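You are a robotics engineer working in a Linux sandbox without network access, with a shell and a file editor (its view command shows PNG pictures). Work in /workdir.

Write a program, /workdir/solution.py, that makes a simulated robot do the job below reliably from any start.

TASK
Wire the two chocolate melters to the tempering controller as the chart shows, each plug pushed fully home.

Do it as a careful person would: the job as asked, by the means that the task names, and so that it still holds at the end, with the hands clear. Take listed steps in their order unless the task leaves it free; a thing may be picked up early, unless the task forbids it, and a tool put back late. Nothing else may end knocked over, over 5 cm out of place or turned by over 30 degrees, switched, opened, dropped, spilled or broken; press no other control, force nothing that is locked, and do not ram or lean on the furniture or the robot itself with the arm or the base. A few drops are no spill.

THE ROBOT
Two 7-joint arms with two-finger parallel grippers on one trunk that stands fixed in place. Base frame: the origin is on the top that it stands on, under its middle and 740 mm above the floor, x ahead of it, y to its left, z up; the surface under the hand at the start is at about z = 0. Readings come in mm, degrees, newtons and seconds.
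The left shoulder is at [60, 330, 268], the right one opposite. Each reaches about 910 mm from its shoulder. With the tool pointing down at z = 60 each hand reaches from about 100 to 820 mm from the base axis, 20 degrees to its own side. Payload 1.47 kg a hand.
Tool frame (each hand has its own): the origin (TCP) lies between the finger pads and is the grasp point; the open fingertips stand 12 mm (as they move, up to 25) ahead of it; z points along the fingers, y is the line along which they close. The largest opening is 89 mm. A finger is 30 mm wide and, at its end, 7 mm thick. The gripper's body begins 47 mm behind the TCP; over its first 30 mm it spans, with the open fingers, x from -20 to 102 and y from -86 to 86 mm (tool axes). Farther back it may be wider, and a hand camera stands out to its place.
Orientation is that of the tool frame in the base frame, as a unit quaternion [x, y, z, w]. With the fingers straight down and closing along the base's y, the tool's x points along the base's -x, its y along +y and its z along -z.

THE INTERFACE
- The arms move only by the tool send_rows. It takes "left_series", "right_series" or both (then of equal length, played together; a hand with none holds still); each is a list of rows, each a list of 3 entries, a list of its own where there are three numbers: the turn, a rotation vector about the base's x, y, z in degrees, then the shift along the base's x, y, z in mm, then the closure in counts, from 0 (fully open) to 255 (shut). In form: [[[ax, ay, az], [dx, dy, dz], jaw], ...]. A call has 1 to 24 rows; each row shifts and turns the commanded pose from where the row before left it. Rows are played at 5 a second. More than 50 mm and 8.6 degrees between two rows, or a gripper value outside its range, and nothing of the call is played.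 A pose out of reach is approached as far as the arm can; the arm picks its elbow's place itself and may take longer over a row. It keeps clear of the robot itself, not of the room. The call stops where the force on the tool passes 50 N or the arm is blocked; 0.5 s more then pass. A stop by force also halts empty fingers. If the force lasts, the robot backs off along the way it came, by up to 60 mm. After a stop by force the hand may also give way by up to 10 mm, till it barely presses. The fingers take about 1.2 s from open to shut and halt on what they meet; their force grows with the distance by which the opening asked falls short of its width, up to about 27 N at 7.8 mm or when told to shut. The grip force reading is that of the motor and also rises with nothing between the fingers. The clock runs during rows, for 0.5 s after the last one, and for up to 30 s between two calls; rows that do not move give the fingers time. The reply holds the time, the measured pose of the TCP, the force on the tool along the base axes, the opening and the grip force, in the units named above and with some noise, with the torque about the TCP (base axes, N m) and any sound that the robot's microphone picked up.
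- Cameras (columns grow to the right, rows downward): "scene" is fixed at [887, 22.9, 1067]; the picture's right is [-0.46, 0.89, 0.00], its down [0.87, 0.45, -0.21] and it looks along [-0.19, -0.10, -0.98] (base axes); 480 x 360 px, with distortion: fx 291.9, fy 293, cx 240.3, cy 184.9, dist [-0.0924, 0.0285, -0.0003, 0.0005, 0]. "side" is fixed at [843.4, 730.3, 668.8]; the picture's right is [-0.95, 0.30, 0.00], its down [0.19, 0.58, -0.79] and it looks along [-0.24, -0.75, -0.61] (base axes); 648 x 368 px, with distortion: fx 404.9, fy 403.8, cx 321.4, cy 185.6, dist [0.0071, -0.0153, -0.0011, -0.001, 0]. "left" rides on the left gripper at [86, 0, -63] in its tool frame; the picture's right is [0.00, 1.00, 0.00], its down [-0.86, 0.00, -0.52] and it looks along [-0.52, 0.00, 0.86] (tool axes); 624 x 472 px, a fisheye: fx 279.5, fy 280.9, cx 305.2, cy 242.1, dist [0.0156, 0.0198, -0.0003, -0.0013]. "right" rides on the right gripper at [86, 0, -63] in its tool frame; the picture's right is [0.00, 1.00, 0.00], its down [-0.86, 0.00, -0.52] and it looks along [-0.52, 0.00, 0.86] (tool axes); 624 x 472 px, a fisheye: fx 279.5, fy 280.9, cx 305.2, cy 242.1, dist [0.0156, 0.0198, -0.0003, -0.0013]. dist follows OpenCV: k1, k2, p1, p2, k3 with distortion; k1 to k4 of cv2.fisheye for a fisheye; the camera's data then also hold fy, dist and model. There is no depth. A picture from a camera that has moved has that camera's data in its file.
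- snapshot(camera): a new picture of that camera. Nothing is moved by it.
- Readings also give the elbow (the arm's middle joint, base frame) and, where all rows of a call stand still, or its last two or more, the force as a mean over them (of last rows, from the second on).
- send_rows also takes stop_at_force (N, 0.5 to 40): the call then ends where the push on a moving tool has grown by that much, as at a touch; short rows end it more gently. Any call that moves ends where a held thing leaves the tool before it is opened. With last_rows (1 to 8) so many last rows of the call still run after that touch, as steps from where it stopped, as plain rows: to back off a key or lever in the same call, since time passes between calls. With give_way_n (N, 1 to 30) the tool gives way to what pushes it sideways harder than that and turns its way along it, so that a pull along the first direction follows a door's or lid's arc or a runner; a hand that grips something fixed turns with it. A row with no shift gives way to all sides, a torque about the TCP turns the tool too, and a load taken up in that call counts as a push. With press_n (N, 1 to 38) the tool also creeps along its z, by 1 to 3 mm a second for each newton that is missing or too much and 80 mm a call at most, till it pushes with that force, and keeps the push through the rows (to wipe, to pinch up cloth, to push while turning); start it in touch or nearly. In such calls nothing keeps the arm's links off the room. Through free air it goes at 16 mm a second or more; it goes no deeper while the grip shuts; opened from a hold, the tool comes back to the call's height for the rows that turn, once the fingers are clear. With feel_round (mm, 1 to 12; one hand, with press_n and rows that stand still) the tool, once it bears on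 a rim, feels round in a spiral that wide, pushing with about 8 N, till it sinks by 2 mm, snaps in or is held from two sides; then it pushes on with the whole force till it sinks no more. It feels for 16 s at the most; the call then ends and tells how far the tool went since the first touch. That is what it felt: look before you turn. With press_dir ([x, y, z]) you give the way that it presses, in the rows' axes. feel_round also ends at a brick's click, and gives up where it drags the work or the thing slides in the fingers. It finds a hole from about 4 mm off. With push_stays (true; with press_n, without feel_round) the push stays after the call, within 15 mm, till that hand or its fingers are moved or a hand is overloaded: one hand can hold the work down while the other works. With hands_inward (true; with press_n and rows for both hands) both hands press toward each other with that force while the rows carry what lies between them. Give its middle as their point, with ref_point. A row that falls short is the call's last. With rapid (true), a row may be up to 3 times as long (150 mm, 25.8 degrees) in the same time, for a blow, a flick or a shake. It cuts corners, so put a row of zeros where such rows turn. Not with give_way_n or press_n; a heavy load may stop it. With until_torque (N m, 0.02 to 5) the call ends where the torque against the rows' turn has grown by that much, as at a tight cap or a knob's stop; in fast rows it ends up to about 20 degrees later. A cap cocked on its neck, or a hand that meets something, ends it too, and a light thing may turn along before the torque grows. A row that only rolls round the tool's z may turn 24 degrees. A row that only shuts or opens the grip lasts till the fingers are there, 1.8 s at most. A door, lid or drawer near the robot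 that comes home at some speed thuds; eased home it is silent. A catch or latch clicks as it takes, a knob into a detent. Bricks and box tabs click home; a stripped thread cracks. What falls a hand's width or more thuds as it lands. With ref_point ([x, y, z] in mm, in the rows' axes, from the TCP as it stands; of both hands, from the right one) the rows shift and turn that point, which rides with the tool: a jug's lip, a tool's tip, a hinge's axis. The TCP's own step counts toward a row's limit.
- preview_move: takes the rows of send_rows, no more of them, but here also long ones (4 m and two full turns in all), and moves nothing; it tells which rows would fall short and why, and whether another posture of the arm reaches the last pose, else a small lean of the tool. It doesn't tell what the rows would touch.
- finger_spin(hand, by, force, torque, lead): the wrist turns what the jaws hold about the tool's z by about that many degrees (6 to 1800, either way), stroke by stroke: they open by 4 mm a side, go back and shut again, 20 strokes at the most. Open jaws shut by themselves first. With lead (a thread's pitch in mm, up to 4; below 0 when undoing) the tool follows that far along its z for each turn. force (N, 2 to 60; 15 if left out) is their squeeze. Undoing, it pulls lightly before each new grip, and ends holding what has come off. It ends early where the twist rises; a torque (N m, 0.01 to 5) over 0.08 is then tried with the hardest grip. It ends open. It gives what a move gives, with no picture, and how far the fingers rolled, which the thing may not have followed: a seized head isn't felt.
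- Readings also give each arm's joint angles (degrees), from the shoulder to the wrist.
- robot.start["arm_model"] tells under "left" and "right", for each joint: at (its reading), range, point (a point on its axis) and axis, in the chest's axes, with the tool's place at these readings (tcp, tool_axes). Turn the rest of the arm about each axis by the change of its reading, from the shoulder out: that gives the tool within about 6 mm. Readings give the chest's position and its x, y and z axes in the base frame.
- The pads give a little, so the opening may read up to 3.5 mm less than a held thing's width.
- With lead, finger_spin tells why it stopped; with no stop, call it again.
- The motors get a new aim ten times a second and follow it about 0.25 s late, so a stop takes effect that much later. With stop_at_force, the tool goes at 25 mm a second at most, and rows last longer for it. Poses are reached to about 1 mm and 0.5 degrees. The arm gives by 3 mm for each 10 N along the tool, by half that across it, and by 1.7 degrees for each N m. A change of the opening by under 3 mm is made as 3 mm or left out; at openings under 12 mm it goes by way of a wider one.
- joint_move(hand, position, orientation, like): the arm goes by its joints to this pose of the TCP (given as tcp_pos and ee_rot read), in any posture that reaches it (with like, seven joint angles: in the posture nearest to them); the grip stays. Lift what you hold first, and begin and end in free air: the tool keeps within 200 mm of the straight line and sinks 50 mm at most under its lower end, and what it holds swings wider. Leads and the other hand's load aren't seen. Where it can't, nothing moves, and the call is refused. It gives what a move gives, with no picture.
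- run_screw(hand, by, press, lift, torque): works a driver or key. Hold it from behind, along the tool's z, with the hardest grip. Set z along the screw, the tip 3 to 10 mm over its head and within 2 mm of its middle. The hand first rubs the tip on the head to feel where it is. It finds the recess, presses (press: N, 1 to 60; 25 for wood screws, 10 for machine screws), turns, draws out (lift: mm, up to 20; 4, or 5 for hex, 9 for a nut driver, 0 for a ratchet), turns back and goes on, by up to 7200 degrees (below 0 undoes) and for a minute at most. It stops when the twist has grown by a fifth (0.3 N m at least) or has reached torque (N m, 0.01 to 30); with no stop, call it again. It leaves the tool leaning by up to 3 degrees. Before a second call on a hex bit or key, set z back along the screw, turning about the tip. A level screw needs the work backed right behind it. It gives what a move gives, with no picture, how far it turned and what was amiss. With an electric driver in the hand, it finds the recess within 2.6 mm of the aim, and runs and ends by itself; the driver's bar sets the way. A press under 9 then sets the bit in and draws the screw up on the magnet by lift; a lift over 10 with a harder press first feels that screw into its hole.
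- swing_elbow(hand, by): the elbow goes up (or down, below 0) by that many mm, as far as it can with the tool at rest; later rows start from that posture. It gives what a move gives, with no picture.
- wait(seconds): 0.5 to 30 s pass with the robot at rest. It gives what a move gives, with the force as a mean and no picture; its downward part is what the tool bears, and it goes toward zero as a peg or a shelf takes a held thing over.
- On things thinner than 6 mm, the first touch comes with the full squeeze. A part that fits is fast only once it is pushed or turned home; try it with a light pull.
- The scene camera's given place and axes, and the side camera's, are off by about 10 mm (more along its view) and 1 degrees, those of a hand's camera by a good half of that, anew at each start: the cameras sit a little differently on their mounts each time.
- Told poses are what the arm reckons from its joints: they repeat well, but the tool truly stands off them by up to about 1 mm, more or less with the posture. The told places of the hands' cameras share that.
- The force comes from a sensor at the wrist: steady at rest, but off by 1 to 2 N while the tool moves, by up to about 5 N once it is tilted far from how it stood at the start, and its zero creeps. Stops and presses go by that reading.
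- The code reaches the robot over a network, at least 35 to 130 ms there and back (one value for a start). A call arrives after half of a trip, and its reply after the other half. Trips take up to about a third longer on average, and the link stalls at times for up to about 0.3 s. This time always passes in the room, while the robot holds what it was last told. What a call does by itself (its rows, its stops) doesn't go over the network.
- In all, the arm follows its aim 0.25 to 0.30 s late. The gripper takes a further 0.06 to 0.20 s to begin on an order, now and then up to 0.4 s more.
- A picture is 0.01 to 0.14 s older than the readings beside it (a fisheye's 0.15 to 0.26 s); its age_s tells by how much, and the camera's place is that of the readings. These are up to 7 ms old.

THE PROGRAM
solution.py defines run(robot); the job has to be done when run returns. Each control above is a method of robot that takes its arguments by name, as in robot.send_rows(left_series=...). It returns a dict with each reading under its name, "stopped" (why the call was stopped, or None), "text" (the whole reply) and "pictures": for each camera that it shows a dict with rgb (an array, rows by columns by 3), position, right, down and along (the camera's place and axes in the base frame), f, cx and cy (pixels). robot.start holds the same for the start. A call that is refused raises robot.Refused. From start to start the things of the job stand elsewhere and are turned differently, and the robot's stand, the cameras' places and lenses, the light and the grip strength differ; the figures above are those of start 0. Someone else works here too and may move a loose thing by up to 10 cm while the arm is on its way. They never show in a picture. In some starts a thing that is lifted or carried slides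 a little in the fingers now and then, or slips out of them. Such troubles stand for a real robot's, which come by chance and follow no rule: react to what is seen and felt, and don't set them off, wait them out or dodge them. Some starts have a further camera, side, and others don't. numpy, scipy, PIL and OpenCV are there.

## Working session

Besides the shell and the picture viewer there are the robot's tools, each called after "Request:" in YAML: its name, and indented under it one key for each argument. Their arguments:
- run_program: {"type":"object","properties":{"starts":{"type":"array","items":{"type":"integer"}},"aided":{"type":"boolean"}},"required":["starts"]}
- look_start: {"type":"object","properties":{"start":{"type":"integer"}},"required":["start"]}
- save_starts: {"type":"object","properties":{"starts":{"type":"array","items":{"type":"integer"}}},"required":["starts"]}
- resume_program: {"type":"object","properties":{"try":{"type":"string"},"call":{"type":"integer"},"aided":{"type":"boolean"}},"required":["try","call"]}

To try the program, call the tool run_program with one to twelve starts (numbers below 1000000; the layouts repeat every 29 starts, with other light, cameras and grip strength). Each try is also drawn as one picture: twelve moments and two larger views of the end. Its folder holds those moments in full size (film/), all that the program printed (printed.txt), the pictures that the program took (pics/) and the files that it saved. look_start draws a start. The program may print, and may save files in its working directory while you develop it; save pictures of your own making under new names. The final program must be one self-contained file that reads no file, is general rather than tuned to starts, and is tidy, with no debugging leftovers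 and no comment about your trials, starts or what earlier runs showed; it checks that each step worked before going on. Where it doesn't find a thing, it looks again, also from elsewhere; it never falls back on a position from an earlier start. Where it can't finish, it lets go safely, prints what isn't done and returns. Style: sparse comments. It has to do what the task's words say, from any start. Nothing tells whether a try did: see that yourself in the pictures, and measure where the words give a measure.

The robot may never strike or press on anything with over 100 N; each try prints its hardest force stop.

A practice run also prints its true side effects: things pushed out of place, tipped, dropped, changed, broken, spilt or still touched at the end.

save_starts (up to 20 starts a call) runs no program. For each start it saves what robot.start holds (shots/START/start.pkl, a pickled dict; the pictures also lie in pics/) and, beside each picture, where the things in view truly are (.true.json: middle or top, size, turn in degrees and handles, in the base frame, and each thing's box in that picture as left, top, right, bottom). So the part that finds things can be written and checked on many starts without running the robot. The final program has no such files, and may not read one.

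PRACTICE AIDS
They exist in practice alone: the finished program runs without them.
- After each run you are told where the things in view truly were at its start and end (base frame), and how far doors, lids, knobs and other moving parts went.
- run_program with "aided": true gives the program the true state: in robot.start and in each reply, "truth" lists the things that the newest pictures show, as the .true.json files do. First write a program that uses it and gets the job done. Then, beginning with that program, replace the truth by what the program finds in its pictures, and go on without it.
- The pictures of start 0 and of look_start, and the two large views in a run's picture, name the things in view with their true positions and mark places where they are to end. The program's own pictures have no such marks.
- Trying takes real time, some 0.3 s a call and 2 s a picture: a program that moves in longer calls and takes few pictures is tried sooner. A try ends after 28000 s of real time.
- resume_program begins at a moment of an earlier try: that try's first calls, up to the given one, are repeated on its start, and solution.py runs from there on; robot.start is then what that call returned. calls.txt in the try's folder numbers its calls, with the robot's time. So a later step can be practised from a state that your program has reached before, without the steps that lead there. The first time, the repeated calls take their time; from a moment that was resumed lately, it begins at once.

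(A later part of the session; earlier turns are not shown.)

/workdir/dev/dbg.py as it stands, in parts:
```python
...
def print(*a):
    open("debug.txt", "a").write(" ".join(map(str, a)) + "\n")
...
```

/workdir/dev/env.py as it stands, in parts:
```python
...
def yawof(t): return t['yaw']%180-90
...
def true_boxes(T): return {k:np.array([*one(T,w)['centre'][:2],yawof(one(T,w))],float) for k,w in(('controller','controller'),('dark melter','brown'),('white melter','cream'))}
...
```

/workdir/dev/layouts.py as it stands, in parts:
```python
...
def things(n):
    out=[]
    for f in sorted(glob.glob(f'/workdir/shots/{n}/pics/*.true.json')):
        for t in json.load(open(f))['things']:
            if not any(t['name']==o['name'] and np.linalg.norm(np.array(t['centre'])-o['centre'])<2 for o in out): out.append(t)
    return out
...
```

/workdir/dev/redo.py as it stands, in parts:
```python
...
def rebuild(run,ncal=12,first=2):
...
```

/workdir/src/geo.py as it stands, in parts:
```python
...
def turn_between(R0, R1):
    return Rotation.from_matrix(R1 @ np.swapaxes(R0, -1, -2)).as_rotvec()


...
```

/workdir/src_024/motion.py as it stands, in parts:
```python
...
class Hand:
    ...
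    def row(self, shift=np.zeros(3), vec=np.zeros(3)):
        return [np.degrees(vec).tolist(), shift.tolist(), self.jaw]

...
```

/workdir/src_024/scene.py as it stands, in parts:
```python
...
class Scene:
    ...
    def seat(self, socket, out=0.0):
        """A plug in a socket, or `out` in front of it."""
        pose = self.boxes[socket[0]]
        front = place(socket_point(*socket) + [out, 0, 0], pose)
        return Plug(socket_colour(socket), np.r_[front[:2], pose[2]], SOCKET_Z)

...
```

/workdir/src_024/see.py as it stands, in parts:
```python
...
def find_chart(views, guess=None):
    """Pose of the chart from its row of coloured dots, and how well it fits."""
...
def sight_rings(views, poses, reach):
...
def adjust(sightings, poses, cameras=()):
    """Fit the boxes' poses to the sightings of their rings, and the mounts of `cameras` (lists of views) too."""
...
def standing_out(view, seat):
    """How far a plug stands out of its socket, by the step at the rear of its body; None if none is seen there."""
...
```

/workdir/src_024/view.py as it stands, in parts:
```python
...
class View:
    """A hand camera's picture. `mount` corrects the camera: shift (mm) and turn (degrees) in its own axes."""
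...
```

View /workdir/tmp/m.png

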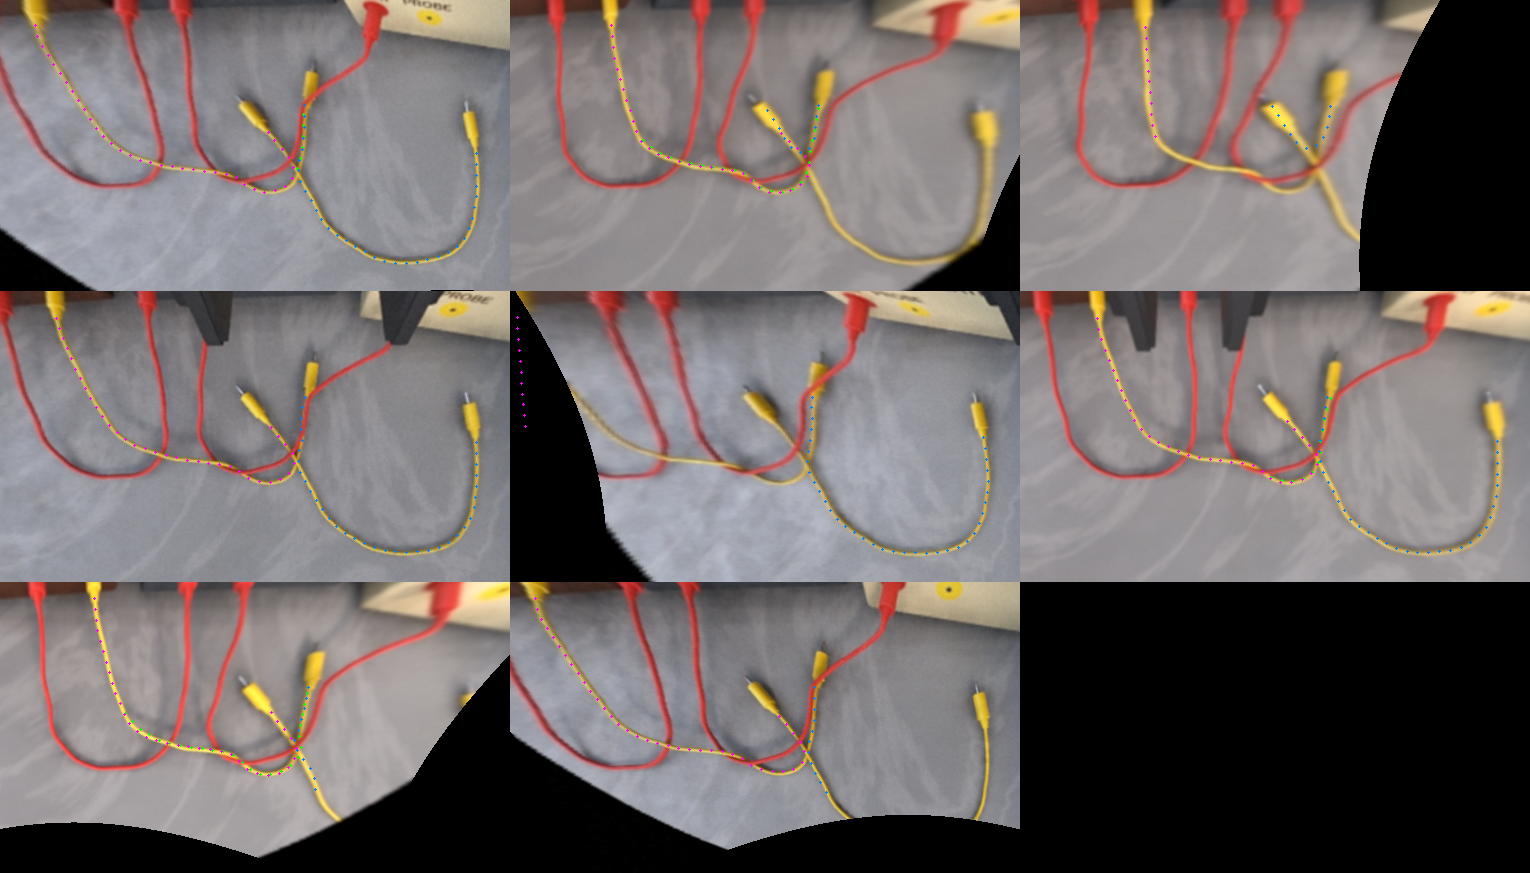

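```bash
cd /workdir; cat > tmp/l7013.py <<'E'
exec(open('/workdir/dev/redo.py').read())
j,sc,P,mk=rebuild('027_start7013')
print(len(P))
for k,p in enumerate(P[:60]): print(k,p['name'],p['call'],p['t'],np.round(p['pic']['position']))
print([ (k,p['t']) for k,p in enumerate(P) if p['side']=='left' and abs(p['pic']['position'][0]-710)<15 and p['pic']['position'][2]>300 and abs(p['pic']['position'][1]-214)<20])
E
python3 tmp/l7013.py; cat dev/dbg.py; cat dev/verify.py
```

```text
calib 0.1332177862132668 41 {'controller': array([448.7, -26.4,  -5. ]), 'dark melter': array([ 425.9, -261. ,   -3.4]), 'white melter': array([435.3, 219.2,  -9.2])}
240
0 009_left 8 11.0 [537. 304. 377.]
1 017_right 14 20.7 [ 538. -305.  376.]
2 021_left 17 25.5 [717. 240. 323.]
3 025_right 21 29.2 [ 677. -360.  393.]
4 033_left 27 37.2 [734. 101. 293.]
5 036_left 30 39.7 [669. 242. 212.]
6 041_left 34 43.8 [670. -10. 212.]
7 044_left 37 46.5 [688. 101. 148.]
8 053_right 44 54.7 [ 630. -420.  282.]
9 058_right 48 58.9 [ 630. -169.  282.]
10 064_left 53 67.3 [725. 214. 324.]
11 069_right 57 70.6 [ 686. -386.  392.]
12 075_right 62 84.5 [ 712. -427.  305.]
13 079_left 65 86.8 [711.  44. 307.]
14 083_left 68 100.3 [712. 372. 306.]
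15 088_right 72 105.1 [ 692. -158.  346.]
16 097_left 79 123.3 [710. -76. 180.]
17 113_left 92 156.2 [725. 213. 324.]
18 116_right 95 158.7 [ 686. -386.  392.]
19 121_right 99 170.1 [ 712. -426.  305.]
20 124_left 102 172.7 [711.  43. 307.]
21 129_left 106 188.8 [586. 108. 254.]
22 138_left 114 197.6 [684.  72. 154.]
23 186_left 157 270.7 [725. 212. 323.]
24 189_right 160 273.1 [ 686. -387.  392.]
25 194_right 164 287.0 [ 711. -428.  306.]
26 197_left 167 290.2 [711.  44. 306.]
27 201_left 170 302.1 [711. 372. 306.]
28 205_right 174 306.2 [ 692. -158.  346.]
29 252_left 217 378.2 [725. 212. 324.]
30 255_right 220 380.6 [ 686. -386.  393.]
31 259_right 224 392.3 [ 712. -427.  306.]
32 262_left 227 394.9 [710.  42. 307.]
33 266_left 230 406.7 [710. 372. 307.]
34 270_right 234 411.4 [ 692. -158.  346.]
35 315_left 276 485.9 [726. 214. 324.]
36 318_right 279 488.3 [ 687. -387.  392.]
37 322_right 283 497.9 [ 713. -426.  305.]
38 325_left 286 500.4 [712.  43. 307.]
39 329_left 289 512.8 [711. 373. 307.]
40 333_right 293 517.5 [ 693. -158.  346.]
41 378_left 336 592.8 [725. 212. 324.]
42 381_right 339 595.2 [ 686. -386.  392.]
43 386_right 343 606.1 [ 711. -427.  305.]
44 389_left 346 609.3 [711.  44. 306.]
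45 392_left 349 622.6 [712. 372. 306.]
46 396_right 353 626.6 [ 692. -156.  345.]
47 441_left 396 700.0 [725. 212. 324.]
48 444_right 399 702.4 [ 686. -386.  392.]
49 449_right 403 710.7 [ 712. -426.  305.]
50 452_left 406 713.9 [712.  45. 306.]
51 455_left 409 724.9 [711. 372. 306.]
52 459_right 413 729.6 [ 692. -158.  346.]
53 504_left 456 804.0 [725. 212. 324.]
54 507_right 459 807.2 [ 686. -387.  392.]
55 511_right 463 817.9 [ 712. -427.  306.]
56 514_left 466 821.1 [710.  43. 307.]
57 518_left 469 833.3 [711. 373. 307.]
58 522_right 473 837.2 [ 692. -157.  345.]
59 567_left 517 910.9 [725. 212. 324.]
[(17, 156.2), (23, 270.7), (29, 378.2), (41, 592.8), (59, 910.9), (65, 1016.8), (124, 2009.0), (130, 2102.6), (138, 2190.4), (146, 2317.8), (153, 2421.8), (159, 2515.6), (166, 2624.1), (168, 2698.0), (175, 2734.4), (183, 2843.3), (192, 2936.1), (199, 3058.0), (208, 3206.7), (217, 3254.8), (222, 3282.8), (227, 3307.9), (232, 3334.2)]
import time, pickle, traceback
np.set_printoptions(precision=1, suppress=True, linewidth=220)
def print(*a):
    open("debug.txt", "a").write(" ".join(map(str, a)) + "\n")
CAP = 2200
DBG = dict(T=[], t0=time.time(), calls=0, log=[])
def debug(*a):
    s = " ".join("%.2f" % x if isinstance(x, (float, np.floating)) else str(x) for x in a)
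    print(s)
def debug_call(link, name, k):
    r = link.state; DBG["calls"] += 1
    h = "left" if "left_series" in k or k.get("hand") == "left" else "right"
    extra = [l for l in r["text"].split("\n") if l.startswith("heard") or "leant" in l or "short" in l]
    if r["time_s"] > CAP: debug_end(DBG["job"]); raise RuntimeError("cap")
    if name == "wait": return
    if "left_series" in k and "right_series" in k: h = DBG["job"].grip.hand.side; extra.append(r[DBG["job"].grip.hand.other.side + "_wrist_force"])
    open("trace.txt", "a").write("%d %s %s t%.0f %s F%s w%s q%s %s %s %s\n" % (DBG["calls"], name, h, r["time_s"], r[h + "_tcp_pos"], r[h + "_wrist_force"], r[h + "_width"], np.round(r[h + "_joint angles"]), {a: b for a, b in k.items() if a in ("stop_at_force", "press_n", "feel_round")}, (r["stopped"] or "")[:110], extra))
    if any("leant" in l or "thud" in l for l in map(str, extra)) or r["stopped"] and "as was asked" not in r["stopped"] and "sank" not in r["stopped"]: print("  !!", name, h, r["time_s"], r["stopped"], extra)
def debug_start(job):
    DBG["job"] = job; robot = job.link.robot; snap = robot.snapshot
    class R:
        def __getattr__(s, n): return getattr(robot, n)
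        def snapshot(s, **k):
            r = snap(**k); DBG["calls"] += 1
            t = r.get("truth")
            if t is not None: DBG["T"] = DBG["T"][-1:] + [t["things"] if isinstance(t, dict) else t]
            p = dict(r["pictures"][k["camera"]]); p["rgb"] = cv2.imencode(".png", p["rgb"])[1]
            DBG["log"].append(dict(call=DBG["calls"], side=k["camera"], pic=p, truth=t, mount=[h.mount for h in job.hands if h.side == k["camera"]][0], boxes=dict(job.scene.boxes), entered=set(job.scene.entered)))
            return r
    job.link.robot = R()
def true_err(plug):
    best = None
    for T in DBG["T"]:
        for t in T:
            if t["name"] == plug.colour + " plug":
                d = np.array(t["centre"]) - plug.at({"red": 14.5, "yellow": 12}[plug.colour])
                if best is None or np.linalg.norm(d) < np.linalg.norm(best[:3]): best = np.r_[d, (t["yaw"] - 90 - plug.pose[2] + 90) % 180 - 90]
    return "" if best is None else "err %s" % best.round()
def debug_survey(scene):
    print("survey call", DBG["calls"], "views", len(scene.views), "home", len(scene.home), "entered", len(scene.entered), "real %.0f" % (time.time() - DBG["t0"]), "cpu %.0f" % time.process_time())
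    print("   ", " | ".join("%s%d %s" % (s[0][0], s[1], p.pose.round() if p else None) + (" BAD" + true_err(p) if p and DBG["T"] and np.abs(np.array(true_err(p)[5:-1].split() or [0], float)).max() > 5 else "") for s, p in scene.plugs.items()))
def debug_hover(scene, plug, seen):
    print("  hover", seen.pose, "q%.2f" % seen.quality, "moved", (seen.pose - plug.pose), true_err(seen))
def debug_end(job):
    print("END home", len(job.scene.home), "tries", sum(r.turns for r in job.records.values()), "failed", sum(len(r.failed) for r in job.records.values()), "calls", DBG["calls"], "t", job.link.state["time_s"], "real %.0f" % (time.time() - DBG["t0"]))
    import builtins; builtins.print("END home", len(job.scene.home), "tries", sum(r.turns for r in job.records.values()), "failed", sum(len(r.failed) for r in job.records.values()), "real %.0f" % (time.time() - DBG["t0"]))
    pickle.dump(dict(log=DBG["log"]), open("log.pkl", "wb"))
def debug_plan(job, plan, plug, cords):
    g = plan.grip
    print("  grip", g.hand.side, g.back, g.lean, g.skew, g.roll, "gap %d" % plan.gap, "meets", g.meets(cords, plug).sum(), plug.pose.round(), "socket" if plan.end is None else ("DRAG %s" % (plan.end[0] - g.pose(plug)[0]).round() if plan.dragged else plan.end[0].round()), "cpu %.0f" % time.process_time())
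# verify.py RUN...  (aided: last truth)   or   verify.py - < pasted "truly, at the end" lines
import sys,re,pickle,numpy as np
SO={'tempering controller':(70,(-78,-26,26,78),'c'),'brown melter':(80,(12,64),'d'),'cream melter':(80,(-64,-12),'w')}
def check(tag,things):
    out=[]
    for n,c,y in things:
        if n.endswith('plug'):
            best=None
            for m,b,by in things:
                if m in SO:
                    a=np.radians(by-90); d=np.array(c[:2])-b[:2]; u=d@[np.cos(a),np.sin(a)]-SO[m][0]; v=d@[-np.sin(a),np.cos(a)]
                    for k,s in enumerate(SO[m][1]):
                        e=np.hypot(u-13,v-s)
                        if best is None or e<best[0]: best=e,SO[m][2]+str(k),u-(14.5 if 'red' in n else 12.5),v-s,c[2]-45
            out.append('%s%s(%.1f,%.0f,%.0f)'%('!!' if abs(best[2])>1.6 or best[0]>5 or abs(best[4])>2 else '',*best[1:]))
    pairs={frozenset(x.strip('!')[:2] for x in p) for p in zip(out[::2],out[1::2])}
    if pairs!={frozenset(p.split('-')) for p in 'c1-w0 c3-w1 d0-c0 d1-c2'.split()}: tag+=' WRONG WIRING'
    print(tag,' '.join(a+'-'+b for a,b in zip(out[::2],out[1::2])),len(out))
if sys.argv[1]=='-':
    for l in sys.stdin:
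        if 'middle' in l: check(l.split()[0],[(m[1].strip(),eval(m[2]),float(m[3] or 0)) for m in re.finditer(r'([a-z ]+) middle (\[.*?\])(?:, turned (\S+))?',l)])
else:
    for r in sys.argv[1:]:
        log=pickle.load(open(r+'/log.pkl','rb'))['log']; Ts=[e['truth'] for e in log[-2:]]
        Ts=[t['things'] if isinstance(t,dict) else t for t in Ts]; T=max(Ts,key=len)
        check(r[-4:],[(t['name'],t['centre'],t.get('yaw',0)) for t in T if 'centre' in t])
```

```bash
cd /workdir; cat src/motion.py; cat src/arm.py
```

```text
# ---------------------------------------------------------------- moving the arms

class Trouble(Exception):
    """A step did not work out."""


def worth(gaps):
    """Room counts in full only up to a point."""
    return np.minimum(gaps, 25) + 0.15 * np.clip(gaps - 25, 0, 20)


class Room:
    """What the arms keep clear of. Wide blocks stand in for the chart and the boxes until they are found."""

    def __init__(self):
        self.pole = block([0, 0, 0], [0, 0, 600], [45, 45, 600])
        self.chart = [block([250, 0, 0], [0, 0, 190], [85, 380, 190]), block([75, 0, 0], [0, 0, 190], [90, 160, 190])]
        self.boxes = [block([470, 0, 0], [0, 0, 65], [130, 480, 65])]
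        self.middle = 0.0

    def set_chart(self, pose, doubt):
        self.chart = [block(pose, [-12, 0, 238], np.array([6, 210, 151]) + doubt, -CHART_LEAN)]

    def set_boxes(self, poses):
        self.boxes = [box_block(name, pose) for name, pose in poses.items()]
        self.middle = poses["controller"][1]

    def gap(self, balls, radii):
        """Least distance from the chart, the camera's pole and the wall on the right."""
        wall = balls[..., 1] - self.middle + WALL_DISTANCE
        return (np.minimum(block_gaps(balls, self.chart + [self.pole]), wall) - radii).min(-1)

    def box_gap(self, balls, radii):
        return (block_gaps(balls, self.boxes) - radii).min(-1)

    def hand_gap(self, poses, tip=np.zeros(3)):
        """Least distance of a hand and a held tip from the boxes, and of its body from the leads, along a path."""
        outline = np.vstack([HAND_POINTS, tip])
        points = np.array([p + outline @ R.T for p, R in along_path(poses)])
        return min(block_gaps(points, self.boxes).min(), 4 * (points[:, outline[:, 2] < -45, 2].min() - 25))


class Link:
    """Calls the robot, and keeps its last readings and whether a plug was heard to snap in."""

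    def __init__(self, robot):
        self.robot, self.state, self.snapped = robot, robot.start, False

    def call(self, name, **arguments):
        try:
            self.state = getattr(self.robot, name)(**arguments)
        except self.robot.Refused as refusal:
            raise Trouble("%s was refused: %s" % (name, refusal))
        self.snapped |= any(line.startswith("heard") and "snap" in line for line in self.state["text"].splitlines())
        debug_call(self, name, arguments)  #DBG
        return self.state["stopped"]

    def bear(self, forces, most=12.0):
        """Move each hand against its own give, so that it comes nearer to feeling the force asked for it."""
        series = {}
        for hand, force in forces.items():
            excess = 0.75 * (hand.force - force)
            shift = hand.arm.give(hand.q) @ excess / max(1, np.linalg.norm(excess) / most)
            series[hand.side + "_series"] = [hand.row(shift), hand.row()]
        return self.call("send_rows", **series)


class Hand:
    def __init__(self, link, room, side):
        self.link, self.room, self.side = link, room, side
        self.arm = Arm(link.robot.start, side)
        self.outward = -self.arm.inward
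        self.mount = np.zeros(6)
        self.jaw, self.zero = 0, np.zeros(3)
        self.other = None

    pos = property(lambda self: np.array(self.link.state[self.side + "_tcp_pos"]))
    rot = property(lambda self: Rotation.from_quat(self.link.state[self.side + "_ee_rot"]).as_matrix())
    q = property(lambda self: np.radians(self.link.state[self.side + "_joint angles"]))
    force = property(lambda self: np.array(self.link.state[self.side + "_wrist_force"]) - self.zero)
    width = property(lambda self: self.link.state[self.side + "_width"])

    def row(self, shift=np.zeros(3), vec=np.zeros(3)):
        return [np.degrees(vec).tolist(), shift.tolist(), self.jaw]

    def send(self, rows, **options):
        return self.link.call("send_rows", **{self.side + "_series": rows}, **options)

    def rest(self, count=2, **options):
        return self.send([self.row()] * count, **options)

    def tare(self):
        self.rest()
        self.zero = self.zero + self.force

    def set_opening(self, width):
        jaw = 255 if width == 0 else int(np.clip(155 + (35 - width) * 2.85, 0, 255))
        if jaw != self.jaw:
            self.jaw = jaw
            self.rest(1)

    def go(self, p, R=None, mm=40.0, **options):
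        """A straight move; tells why it was stopped, if it was."""
        p0, R0 = self.pos, self.rot
        R = R0 if R is None else R
        n = len(pose_steps(p0, R0, p, R, mm))
        for first in range(0, n, 24):
            stopped = self.send([self.row((p - p0) / n, turn_between(R0, R) / n)] * min(24, n - first), **options)
            if stopped:
                return stopped
        return None

    def move(self, p, R=None, **options):
        """A straight move that has to get there."""
        stopped = self.go(p, R, **options)
        if not stopped and np.linalg.norm(self.pos - p) > 3:
            stopped = self.rest() or self.go(p, R, **options)
        if stopped or np.linalg.norm(self.pos - p) > 4:
            raise Trouble("the %s hand did not get to %s: %s" % (self.side, np.round(p), stopped or "out of reach"))

    def rise(self):
        """Go up until a cord that is caught on a finger would pull, and work such a cord off."""
        self.go(self.pos + 6 * UP)
        start, across = self.pos, self.rot[:, 1] * [1, 1, 0]
        for sideways in (20, -20, 45, -45, 0):
            tops = [np.r_[self.pos[:2], max(z, start[2])] for z in np.arange(CLEAR_Z, 90, -20)]
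            top = next((top for top in tops if self.has_room(top, self.rot)), tops[-1])
            if not self.go(top, mm=10, stop_at_force=4):
                return
            debug("  caught", self.pos, self.force)  #DBG
            low = np.r_[start[:2], np.clip(self.pos[2] - 25, start[2], max(start[2], 95))]
            self.go(low, mm=10, stop_at_force=4)
            self.set_opening(55)
            self.go(low + sideways * across, mm=5, stop_at_force=3)
        raise Trouble("a cord is caught on the %s hand" % self.side)

    def room_gap(self, Q):
        """Least distance of the arm from the things of the room, for each posture; the hand may be at a box."""
        balls, radii, n = self.arm.balls(Q), self.arm.radii, len(LINK_BALLS)
        return np.minimum(self.room.gap(balls, radii), self.room.box_gap(balls[:, :n], radii[:n]))

    def arm_gaps(self, Q, others):
        """Least distance between this arm in each posture and the other one in each of its."""
        mine, theirs = self.arm.balls(Q)[:, UPPER_ARM:], self.other.arm.balls(others)[:, UPPER_ARM:]
        radii = self.arm.radii[UPPER_ARM:]
        d = cdist(mine.reshape(-1, 3), theirs.reshape(-1, 3)).reshape(len(Q), len(radii), len(others), -1)
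        return (d - radii[:, None, None] - radii).min((1, 3))

    def free_gap(self, Q):
        """Least distance from anything, the table and the leads on it included."""
        balls, radii = self.arm.balls(Q), self.arm.radii
        return np.minimum.reduce([self.room.gap(balls, radii), self.room.box_gap(balls, radii),
                                  (balls[..., 2] - radii).min(1) - 35, self.arm_gaps(Q, self.other.q[None])[:, 0]])

    def follow(self, Q, poses, gap):
        """The postures that get through the poses by rows: as they begin and end, and their least gap."""
        end, least = Q, np.full(len(Q), np.inf)
        for p, R in along_path(poses):
            if len(Q):
                end, there = self.arm.solve(end, p, R)
                least = np.minimum(least, gap(end))
                keep = there & (least > LEAST_GAP)
                Q, end, least = Q[keep], end[keep], least[keep]
        return Q, end, least

    def has_room(self, p, R):
        """Whether the arm gets from here to a pose by rows, and no nearer to anything than it should or already is."""
        slack = max(LEAST_GAP + 3 - self.room_gap(self.q[None])[0], 0)
        return len(self.follow(self.q[None], [(self.pos, self.rot), (p, R)], lambda Q: self.room_gap(Q) + slack)[0]) > 0

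    def way_margin(self, way):
        """Worst lack of room along joint moves; more room is wanted the farther from their ends."""
        Q = np.vstack([np.linspace(a, b, 2 + int(np.abs(b - a).max() / 0.06)) for a, b in zip(way, way[1:])])
        gaps = self.free_gap(Q)
        run = np.r_[0, np.cumsum(np.abs(np.diff(Q[:, :6], axis=0)).max(1))]
        wanted = np.minimum(np.minimum(gaps[0] + 30 * run, gaps[-1] + 30 * (run[-1] - run)), 45)
        return (45 * (gaps - wanted) / np.maximum(wanted, 10)).min()

    def find_way(self, goal):
        start, rng = self.q, np.random.default_rng(0)
        way = [start, goal]
        best = self.way_margin(way)
        for attempt in range(600):
            if best > -5 - attempt / 40:
                break
            spread = (0.15 + attempt / 800) * np.array([1, 0.6, 1, 0.6, 0.6, 0.6, 0.3])
            if attempt % 3 == 2 and len(way) > 2:
                vias = way[1:-1] + rng.normal(0, 0.3, (len(way) - 2, 7)) * spread
            else:
                shares = rng.random((1, 1)) if attempt % 3 else np.array([[0.1], [0.9]])
                vias = start + (goal - start) * shares + rng.normal(0, 1, (len(shares), 7)) * spread
            trial = [start, *np.clip(vias, self.arm.low, self.arm.high), goal]
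            margin = self.way_margin(trial)
            if margin > best:
                best, way = margin, trial
        debug("   way", self.side, len(way), attempt, round(best), np.degrees(goal).round())  #DBG
        return way if best > -22 else None

    def travel(self, goals):
        """Joint moves to the first of the postures with a free way, short enough to stay on that way."""
        way = next(filter(None, map(self.find_way, goals[:3])), None)
        if way is None:
            raise Trouble("no free way for the %s arm" % self.side)
        for a, b in zip(way, way[1:]):
            for q in np.linspace(a, b, 2 + int(np.abs(b - a).max() / 0.9))[1:]:
                p, R = self.arm.pose(q)
                stopped = self.link.call("joint_move", hand=self.side, position=p.tolist(), like=np.degrees(q).tolist(),
                                         orientation=Rotation.from_matrix(R).as_quat().tolist())
                if stopped:
                    raise Trouble("the %s arm was stopped: %s" % (self.side, stopped))

    def merit(self, Q, gaps):
        """Room, a short way and joints off their limits."""
        limit = np.minimum(Q - self.arm.low, self.arm.high - Q).min(1)
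        return worth(gaps) - 3 * np.abs(Q - self.q)[:, :6].max(1) - 60 * np.maximum(0.25 - limit, 0)

    def reach(self, p, R):
        """Travel to a pose in free air, or to one a little higher or farther out if that has more room."""
        for least, offset in itertools.product((25, LEAST_GAP), ([0, 0, 0], [0, 0, 40], [-20, 60, 40], [-40, 120, 70])):
            Q = self.arm.postures(np.add(p, np.multiply(offset, [1, self.outward, 1])), R, self.q)
            gaps = self.free_gap(Q) if len(Q) else np.zeros(0)
            if (gaps > least).any():
                Q, gaps = Q[gaps > least], gaps[gaps > least]
                return self.travel(Q[np.argsort(-self.merit(Q, gaps))])
        raise Trouble("the %s arm has no room at %s" % (self.side, np.round(p)))

    def look(self):
        self.link.call("wait", seconds=0.5)
        return View(self.link.robot.snapshot(camera=self.side)["pictures"][self.side], self.mount)
# ---------------------------------------------------------------- arm model

ARM_LENGTH, WRIST_BACK = 722.0, 247.0
# link, centre (ahead, inward, up from the shoulder, arm upright and folded), radius
LINK_BALLS = np.array([
    [0, 0, 0, 0, 52], [0, 0, 45, 0, 50],
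    [1, 0, 85, 0, 46], [1, 0, 85, 45, 46], [1, 0, 85, 90, 48], [1, 0, 85, 130, 50],
    [1, 0, 45, 130, 52], [1, 0, 0, 50, 50], [1, 0, 0, 90, 52], [1, 0, -12, 126, 51], [1, 0, 0, 130, 52],
    [1, 0, 0, 170, 52], [1, 0, 0, 210, 52],
    [2, 10, -20, 245, 55], [2, 30, -45, 270, 55], [2, 52, -50, 293, 52],
    [3, 52, 10, 293, 50], [3, 52, 55, 293, 50], [3, 95, 55, 285, 52], [3, 130, 35, 255, 54],
    [3, 130, 10, 210, 52], [3, 130, 0, 165, 48], [3, 130, 0, 120, 46],
    [4, 130, 0, 80, 46], [4, 130, -30, 40, 44], [4, 130, -50, -5, 42], [4, 130, -50, -50, 44],
    [5, 130, 0, -50, 46], [5, 130, 35, -50, 44], [5, 170, 0, -50, 48], [5, 206, 0, -35, 48],
    [5, 206, 0, -80, 46], [5, 206, 0, -125, 44]], float)
UPPER_ARM = np.count_nonzero(LINK_BALLS[:, 0] < 2)
# centre in the tool frame, radius
HAND_BALLS = np.array([[0, 0, -140, 48], [0, 22, -90, 38], [0, -22, -90, 38], [0, 52, -60, 24], [0, -52, -60, 24],
                       [95, 0, -85, 26], [60, 0, -115, 22], [-42, 0, -108, 28], [0, 0, 0, 28]], float)
# the hand more closely, as points on its outline; each part is given by x from, x to, half of y, z from, z to
HAND_PARTS = [(-15, 15, 22, -10, 25), (-15, 15, 40, -35, -10), (-20, 20, 66, -77, -47), (-34, 34, 56, -120, -80),
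              (-42, 42, 54, -190, -120), (-60, -35, 20, -130, -86), (78, 116, 20, -105, -68)]
HAND_POINTS = np.vstack([grid(np.linspace(x0, x1, 5), np.linspace(-y, y, 9), np.linspace(z0, z1, 3)).reshape(-1, 3)
                         for x0, x1, y, z0, z1 in HAND_PARTS])


class Arm:
    """Kinematics and a hull of balls, for many postures (rows of Q, radians) at once."""

    def __init__(self, start, side):
        model, chest = start["arm_model"][side], np.array(start["chest position"])
        self.inward = 1.0 if side == "right" else -1.0
        self.at = np.radians(model["at"])
        self.low, self.high = np.radians(np.array(model["range"]) + [3, -3]).T
        self.points = np.array(model["point"]) + chest
        self.axes = np.array(model["axis"]) / np.linalg.norm(model["axis"], axis=1)[:, None]
        self.cross = np.cross(np.eye(3), self.axes[:, None])
        self.tcp = np.array(model["tcp"]) + chest
        self.tool = Rotation.from_matrix(np.array(model["tool_axes"]).T).as_matrix()
        link = LINK_BALLS[:, 0].astype(int)
        R, t = self.links(np.radians([[0, 0, 0, 180, 0, 0, 0]]))
        centres = self.points[1] + LINK_BALLS[:, 1:4] * [1, self.inward, 1]
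        centres = np.einsum("nji,nj->ni", R[0, link], centres - t[0, link])
        self.centres = np.vstack([centres, self.tcp + HAND_BALLS[:, :3] @ self.tool.T])
        self.link = np.r_[link, [6] * len(HAND_BALLS)]
        self.radii = np.r_[LINK_BALLS[:, 4], HAND_BALLS[:, 3]]

    def links(self, Q):
        angle = (Q - self.at)[..., None, None]
        R = np.eye(3) + np.sin(angle) * self.cross + (1 - np.cos(angle)) * (self.cross @ self.cross)
        t = self.points - np.einsum("nkij,kj->nki", R, self.points)
        for i in range(1, 7):
            t[:, i] = np.einsum("nij,nj->ni", R[:, i - 1], t[:, i]) + t[:, i - 1]
            R[:, i] = R[:, i - 1] @ R[:, i]
        return R, t

    def pose(self, q):
        R, t = self.links(q[None])
        return R[0, 6] @ self.tcp + t[0, 6], R[0, 6] @ self.tool

    def balls(self, Q):
        R, t = self.links(Q)
        return np.einsum("nkij,kj->nki", R[:, self.link], self.centres) + t[:, self.link]

    def rates(self, R, t, tcp):
        """How each joint shifts (m) and turns the tool, per radian."""
        axes = np.einsum("nkij,kj->nki", R, self.axes)
        lever = (tcp[:, None] - np.einsum("nkij,kj->nki", R, self.points) - t) / 1000
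        return np.concatenate([np.cross(axes, lever), axes], 2)

    def give(self, q):
        """The matrix that turns a force on the tool (N) into how far it gives (mm)."""
        shifts = self.rates(*self.links(q[None]), self.pose(q)[0][None])[0, :, :3]
        return 1.17 * shifts.T @ shifts + 0.23 * np.eye(3)

    def solve(self, Q, p, R, rounds=12):
        """Least joint motion to the pose, as the robot's own rows make it; also tells which got there."""
        for _ in range(rounds):
            Rl, tl = self.links(Q)
            tcp = Rl[:, 6] @ self.tcp + tl[:, 6]
            err = np.c_[(p - tcp) / 1000, turn_between(Rl[:, 6] @ self.tool, R)]
            there = (err ** 2).sum(1) < 1e-6
            if there.all():
                break
            Jt = self.rates(Rl, tl, tcp)
            step = (Jt @ np.linalg.solve(Jt.swapaxes(1, 2) @ Jt + 1e-5 * np.eye(6), err[..., None]))[..., 0]
            Q = np.clip(Q + step / np.maximum(1, np.abs(step).max(1, keepdims=True) / 0.35), self.low, self.high)
        return Q, there

    def may_reach(self, p, R):
        """A quick bound: the wrist has to lie within the arm's length of the shoulder."""
        return np.linalg.norm(p - WRIST_BACK * R[:, 2] - self.points[1]) < ARM_LENGTH

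    def postures(self, p, R, near):
        """Elbow-up postures for a pose, with the upper arm's bulge on either side."""
        if not self.may_reach(p, R):
            return np.zeros((0, 7))
        seeds = [[j1, j2, j3, 90, 0, 60, 0] for swing in range(-54, 101, 14)
                 for j1, j2, j3 in ((20 - swing, 40, swing), (200 - swing, -40, swing - 180))]
        Q, there = self.solve(np.vstack([np.radians(seeds), near]), p, R, 30)
        return Q[there & (Q[:, 0] > -1.1)]
```

```bash
cd /workdir; sed -n 275,312p src/job.py; head -70 runs/027_start7013/calls.txt | cut -c1-220
```

```text
            onward = self.insertion(spot, cords)
            return onward.gap if onward else 0

        direct = self.insertion(plug, cords)
        if direct and direct.gap > GOOD_GAP - 4 * len(self.laid):
            return direct
        spots = self.spots(cords)
        plan = (self.shift(plug, cords, spots[:120], GOOD_GAP, lambda spot: onward_gap(spot) > GOOD_GAP + 3) or direct
                or self.shift(plug, cords, spots[:120], LEAST_GAP, lambda spot: onward_gap(spot) > LEAST_GAP + 3))
        goal = None if plan else next((spot for spot in spots[:300] if onward_gap(spot) > LEAST_GAP + 3), None)
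        if goal:
            away = {spot: np.linalg.norm(spot.at(0) - goal.at(0)) + 30 * spot.crowding(cords, 30)
                    for spot in spots if spot.pose[2] == goal.pose[2]}
            farthest = 0.7 * np.linalg.norm(plug.at(0) - goal.at(0))
            nearer = [spot for spot in sorted(away, key=away.get) if away[spot] < farthest]
            plan = self.shift(plug, cords, nearer, GOOD_GAP) or self.shift(plug, cords, nearer, LEAST_GAP)
        return plan or self.drag(plug, cords)

    def slide(self, grip, plug, cords, end):
        """Where to slide the gripped plug first, out from under other cords, and its way from there to `end`."""
        def cost(offset):
            met = np.any([grip.meets(cords - offset * share, plug) for share in np.linspace(0, 1, 5)], 0)
            return plug.moved(offset).crowding(cords, 14) + met.sum() / 2 + np.linalg.norm(offset) / 15

        hand = grip.hand
        offsets = place(grid(np.arange(-60, 46, 15), np.arange(-45, 46, 15), [0]).reshape(-1, 3), [0, 0, plug.pose[2]])
        for offset in sorted(offsets, key=cost):
            slid = plug.moved(offset)
            low, onward = [grip.pose(plug), grip.lifted(slid, plug.height + 5)], self.carry(grip, slid, end)
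            if (onward and self.room.hand_gap(low, grip.tip(plug)) > 3
                    and len(hand.follow(hand.q[None], low + onward, hand.room_gap)[0])):
                return slid, onward
        return plug, self.carry(grip, plug, end) or [grip.lifted(plug), end]


# ---------------------------------------------------------------- the job

class Job:
1 1.6 s send_rows
2 3.1 s send_rows
3 4.8 s joint_move
4 6.5 s joint_move
5 8.2 s joint_move
6 9.9 s joint_move
7 10.9 s wait
8 11.0 s snapshot
9 14.5 s joint_move
10 16.3 s joint_move
11 18.0 s joint_move
12 19.6 s joint_move
13 20.7 s wait
14 20.7 s snapshot
15 24.4 s joint_move
16 25.5 s wait
17 25.5 s snapshot
18 27.2 s joint_move
19 28.1 s joint_move
20 29.2 s wait
21 29.2 s snapshot
22 32.0 s joint_move
23 33.4 s joint_move
24 34.8 s joint_move
25 36.1 s joint_move
26 37.2 s wait
27 37.2 s snapshot
28 38.6 s joint_move
29 39.7 s wait
30 39.7 s snapshot
31 41.3 s joint_move
32 42.7 s joint_move
33 43.8 s wait
34 43.8 s snapshot
35 45.4 s joint_move
36 46.5 s wait
37 46.5 s snapshot
38 48.3 s joint_move
39 49.4 s joint_move
40 51.1 s joint_move
41 52.6 s joint_move
42 53.6 s joint_move
43 54.7 s wait
44 54.7 s snapshot
45 56.3 s joint_move
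46 57.8 s joint_move
47 58.9 s wait
48 58.9 s snapshot
49 62.9 s send_rows
50 64.7 s send_rows
51 66.2 s joint_move
52 67.3 s wait
53 67.3 s snapshot
54 68.6 s joint_move
55 69.5 s joint_move
56 70.6 s wait
57 70.6 s snapshot
58 80.0 s joint_move
59 81.7 s joint_move
60 83.4 s joint_move
61 84.4 s wait
62 84.5 s snapshot
63 85.8 s joint_move
64 86.8 s wait
65 86.8 s snapshot
66 99.2 s joint_move
67 100.3 s wait
68 100.3 s snapshot
69 102.8 s joint_move
70 104.0 s joint_move
```

```bash
cd /workdir; cat > tmp/l7013.py <<'E'
exec(open('/workdir/dev/redo.py').read())
j,sc,P,mk=rebuild('027_start7013',ncal=10)
T=L.things(24); c=one(T,'chart'); print('true chart',c['centre'],yawof(c), true_boxes(T))
V0=[View(p['pic'],np.zeros(6)) for p in P[:2]]
fits=[find_chart([v]) for v in V0]; print(fits)
V=[mk(p) for p in P[:2]]
print(find_chart(V,max(fits,key=lambda f:f[1])[0]))
for s in ('left','right'):
    p=[p for p in P if p['side']==s][0]; v=mk(p); print(s,(v.pos-p['pic']['position'])@v.told_axes.T, np.degrees(turn_between(v.told_axes,v.axes)))
S=[s for l in sc.leads for s in l]; print('      '+'      '.join('%s%d '%(s[0][0],s[1]) for s in S))
idx=[k for k,p in enumerate(P) if p['side']=='left' and abs(p['pic']['position'][0]-725)<5 and p['pic']['position'][2]>300 and abs(p['pic']['position'][1]-213)<8]
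for k in idx:
    sc.views=[mk(P[k]),mk(P[k+1])]
    sg=sight_rings(sc.views,sc.boxes,12); sc.boxes.update(adjust(sg,sc.boxes)[0]); row=[]
    for s in S:
        o=[standing_out(v,sc.seat(s)) for v in sc.views]
        row.append('/'.join('   -' if x is None else '%4.1f' % x for x in o))
    print('%3d %5d'%(k,P[k]['t']),' '.join(row),sc.boxes['white melter'],sorted({(s[1][0],s[2]) for s in sg}))
cv2.imwrite('tmp/m.png',np.vstack([np.hstack([P[k]['pic']['rgb'][...,::-1] for k in r]) for r in((0,1),(65,66),(-2,-1))]))
E
python3 tmp/l7013.py
```

```text
calib 0.12253685777545367 36 {'controller': array([448.7, -26.4,  -5. ]), 'dark melter': array([ 425.9, -260.9,   -3.4]), 'white melter': array([435.3, 219.2,  -9.3])}
true chart [235.0, -125.0, 190.0] -2.0 {'controller': array([449., -27.,  -5.]), 'dark melter': array([ 425., -262.,   -4.]), 'white melter': array([435., 218.,  -9.])}
[(array([ 234. , -126. ,   -1.2]), np.float32(0.1988217)), (array([ 232. , -128. ,   -3.6]), np.float32(0.342017))]
(array([ 235. , -123. ,   -1.6]), np.float32(0.25802496))
left [-3.2  0.2  3.8] [ 0.3 -0.3  0.5]
right [-6.8 -0.6 -1.8] [-0.  -0.4  0. ]
      d0       c0       w0       c1       d1       c2       w1       c3 
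 10    67    -/   -    -/   -    -/   -    -/   -    -/   -    -/   -    -/   -    -/   - [435.4 219.7  -9.2] [('c', 2), ('c', 3), ('d', 0), ('d', 1), ('w', 1)]
 17   156    -/   -    -/   -    -/   -    -/   -    -/   -    -/   - -5.0/   -    -/   - [435.2 219.3  -9.3] [('c', 2), ('c', 3), ('d', 0), ('d', 1), ('w', 1)]
 23   270    -/   -    -/   -  1.0/ 5.5    -/   -    -/   -    -/   -    -/   -    -/   - [433.8 216.5  -9.4] [('c', 2), ('c', 3), ('d', 0), ('w', 1)]
 29   378    -/   -    -/   -  0.5/ 6.5    -/   -    -/   -    -/   - -5.0/   -    -/   - [433.5 216.7  -9.4] [('c', 2), ('c', 3), ('d', 0), ('d', 1), ('w', 1)]
 35   485    -/   -    -/   -  0.5/ 4.5    -/   -    -/   -    -/   - -5.0/   -    -/   - [433.3 216.6  -9.4] [('c', 2), ('c', 3), ('d', 0), ('w', 1)]
 41   592    -/   -    -/   -  0.0/ 9.0    -/   -    -/   -    -/   - -5.0/   -    -/   - [433.  216.5  -9.4] [('c', 2), ('c', 3), ('d', 0), ('d', 1), ('w', 1)]
 47   700    -/   -    -/   -  0.5/ 5.5    -/   -    -/   -    -/   - -5.0/   -    -/   - [433.7 216.8  -9.4] [('c', 2), ('c', 3), ('d', 0), ('d', 1), ('w', 1)]
 53   804    -/   -    -/   -  0.0/ 4.0    -/   -    -/   -    -/   -    -/   -    -/   - [433.5 216.5  -9.4] [('c', 2), ('c', 3), ('d', 0), ('w', 1)]
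 59   910    -/   -    -/   -  0.0/ 3.5    -/   -    -/   -    -/   -    -/   -    -/   - [433.5 216.6  -9.4] [('c', 2), ('c', 3), ('d', 0), ('w', 1)]
 65  1016    -/   -    -/   -  0.0/ 3.5    -/   -    -/   -    -/   - -5.0/   -    -/   - [433.5 216.6  -9.4] [('c', 2), ('c', 3), ('d', 0), ('w', 1)]
 71  1120    -/   -    -/   -  0.0/ 2.0    -/   -    -/   -    -/   - -5.0/   -    -/   - [433.  216.2  -9.5] [('c', 2), ('c', 3), ('d', 0), ('w', 1)]
 78  1228    -/   -    -/   -  0.5/ 5.0    -/   -    -/   -    -/   - -5.0/   -    -/   - [433.3 216.5  -9.4] [('c', 2), ('c', 3), ('d', 0), ('w', 1)]
 84  1334    -/   -    -/   -  0.5/ 6.5    -/   -    -/   -    -/   - -5.0/   -    -/   - [433.1 216.5  -9.4] [('c', 2), ('c', 3), ('d', 0), ('d', 1), ('w', 1)]
 90  1448    -/   -    -/   -  0.0/ 5.5    -/   -    -/   -    -/   - -5.0/   -    -/   - [433.2 216.6  -9.4] [('c', 2), ('c', 3), ('d', 0), ('w', 1)]
 96  1555    -/   -    -/   -  0.0/ 9.0    -/   -    -/   -    -/   - -5.0/   -    -/   - [432.9 216.5  -9.4] [('c', 2), ('c', 3), ('d', 0), ('d', 1), ('w', 1)]
102  1661    -/   -    -/   -  0.0/ 6.0    -/   -    -/   -    -/   - -5.0/   -    -/   - [433.2 216.5  -9.4] [('c', 2), ('c', 3), ('d', 0), ('d', 1), ('w', 1)]
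108  1766    -/   -    -/   -  0.0/ 4.0    -/   -    -/   -    -/   - -5.0/   -    -/   - [433.1 216.4  -9.4] [('c', 2), ('c', 3), ('d', 0), ('d', 1), ('w', 1)]
116  1896    -/   -    -/   -  1.0/ 3.0  1.0/ 1.5    -/   -    -/   - -5.0/   -    -/   - [433.2 216.2  -9.5] [('c', 2), ('c', 3), ('d', 0), ('d', 1), ('w', 1)]
124  2009    -/   -    -/   -  0.5/ 5.0  1.5/ 0.5  0.0/ 0.5    -/   - -5.0/   -    -/   - [433.1 216.3  -9.4] [('c', 2), ('c', 3), ('d', 0), ('d', 1), ('w', 1)]
130  2102    -/   -    -/   -  0.0/ 4.0  1.0/ 1.0  0.0/ 0.5    -/   - -5.0/   -    -/   - [433.2 216.7  -9.4] [('c', 2), ('c', 3), ('d', 0), ('d', 1), ('w', 1)]
138  2190    -/   -    -/   -  0.5/ 2.5  1.0/ 2.0  1.5/ 0.5    -/   - -5.0/   -    -/   - [432.8 216.6  -9.4] [('c', 2), ('c', 3), ('d', 0), ('d', 1), ('w', 1)]
146  2317    -/   -    -/   -  0.5/ 2.5  1.5/ 1.5  0.5/ 0.5  1.0/ 1.5 -5.0/   -    -/   - [433.2 216.6  -9.4] [('c', 2), ('c', 3), ('d', 0), ('d', 1), ('w', 1)]
153  2421    -/   -    -/   -  0.0/ 4.5  1.5/ 1.5  0.0/ 0.5  1.5/ 1.5 -5.0/   -  1.5/ 2.5 [433.3 216.4  -9.4] [('c', 2), ('c', 3), ('d', 0), ('d', 1), ('w', 1)]
159  2515    -/   -    -/   -  0.0/ 3.5  1.0/ 1.5  0.0/ 0.0  1.0/ 1.0    -/   -  1.0/ 2.0 [433.3 216.7  -9.4] [('c', 2), ('c', 3), ('d', 0), ('d', 1), ('w', 1)]
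166  2624    -/   -    -/   -  0.5/ 6.5  1.0/ 2.0  0.5/ 0.5  1.0/ 1.0 -1.0/   -  1.5/ 2.0 [433.2 216.4  -9.4] [('c', 2), ('c', 3), ('d', 0), ('d', 1), ('w', 1)]
168  2698    -/   -    -/   -  0.5/ 7.5  1.5/ 1.5  0.0/ 1.0  1.5/ 1.5 -4.0/   -  1.5/ 2.5 [433.1 216.4  -9.4] [('c', 2), ('c', 3), ('d', 0), ('d', 1), ('w', 1)]
175  2734    -/   -    -/   -  0.5/   -  1.5/ 2.0  0.5/ 0.0  1.0/ 1.5 -2.0/   -  1.0/ 3.0 [432.9 216.7  -9.4] [('c', 2), ('c', 3), ('d', 0), ('d', 1), ('w', 1)]
183  2843    -/   -    -/   -  0.0/ 7.5  2.0/ 1.5  0.0/ 0.0  1.0/ 1.0 -0.5/   -  2.0/ 2.0 [433.4 216.7  -9.4] [('c', 2), ('c', 3), ('d', 0), ('d', 1), ('w', 1)]
192  2936    -/   -    -/   -  0.0/ 5.0  1.5/ 1.5  0.0/ 1.0  1.5/ 1.5 -2.5/   -  1.5/ 2.0 [433.1 216.7  -9.4] [('c', 2), ('c', 3), ('d', 0), ('d', 1), ('w', 1)]
199  3058    -/   -  1.0/ 1.0  0.5/   -  1.5/ 1.5  0.0/ 0.5  1.0/ 1.0 -3.5/   -  1.0/ 1.5 [433.2 216.7  -9.4] [('c', 2), ('c', 3), ('d', 0), ('d', 1), ('w', 1)]
208  3206 -0.5/ 0.5  1.5/ 1.0  1.0/   -  1.5/ 1.5  1.0/ 1.0  1.0/ 2.0    -/   -  1.5/ 4.5 [432.3 216.9  -9.5] [('c', 2), ('c', 3), ('d', 0), ('d', 1), ('w', 0)]
217  3254 -0.5/ 0.0  1.5/ 1.0  1.0/ 8.0  1.0/ 1.5  0.5/ 1.0  1.0/ 1.5    -/   -  1.5/ 3.0 [432.2 217.   -9.5] [('c', 2), ('c', 3), ('d', 0), ('d', 1), ('w', 0)]
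222  3282 -0.5/ 0.5  0.5/ 1.5  1.5/ 7.0  1.5/ 1.0  1.0/ 0.5  0.5/ 1.0    -/   -  1.5/ 3.0 [432.2 216.8  -9.5] [('c', 2), ('c', 3), ('d', 0), ('d', 1), ('w', 0)]
227  3307 -0.5/ 0.0  0.5/ 1.0  1.0/ 7.0  2.0/ 0.5  0.5/ 1.0  1.0/ 1.0    -/   -  1.5/ 2.0 [432.4 217.1  -9.5] [('c', 2), ('c', 3), ('d', 0), ('d', 1), ('w', 0)]
232  3334 -0.5/ 0.5  0.5/ 1.0  2.0/   -  2.0/ 2.0  0.5/ 0.5  1.0/ 1.5    -/   -  1.5/ 3.0 [432.2 216.9  -9.5] [('c', 2), ('c', 3), ('d', 0), ('d', 1), ('w', 0)]
```

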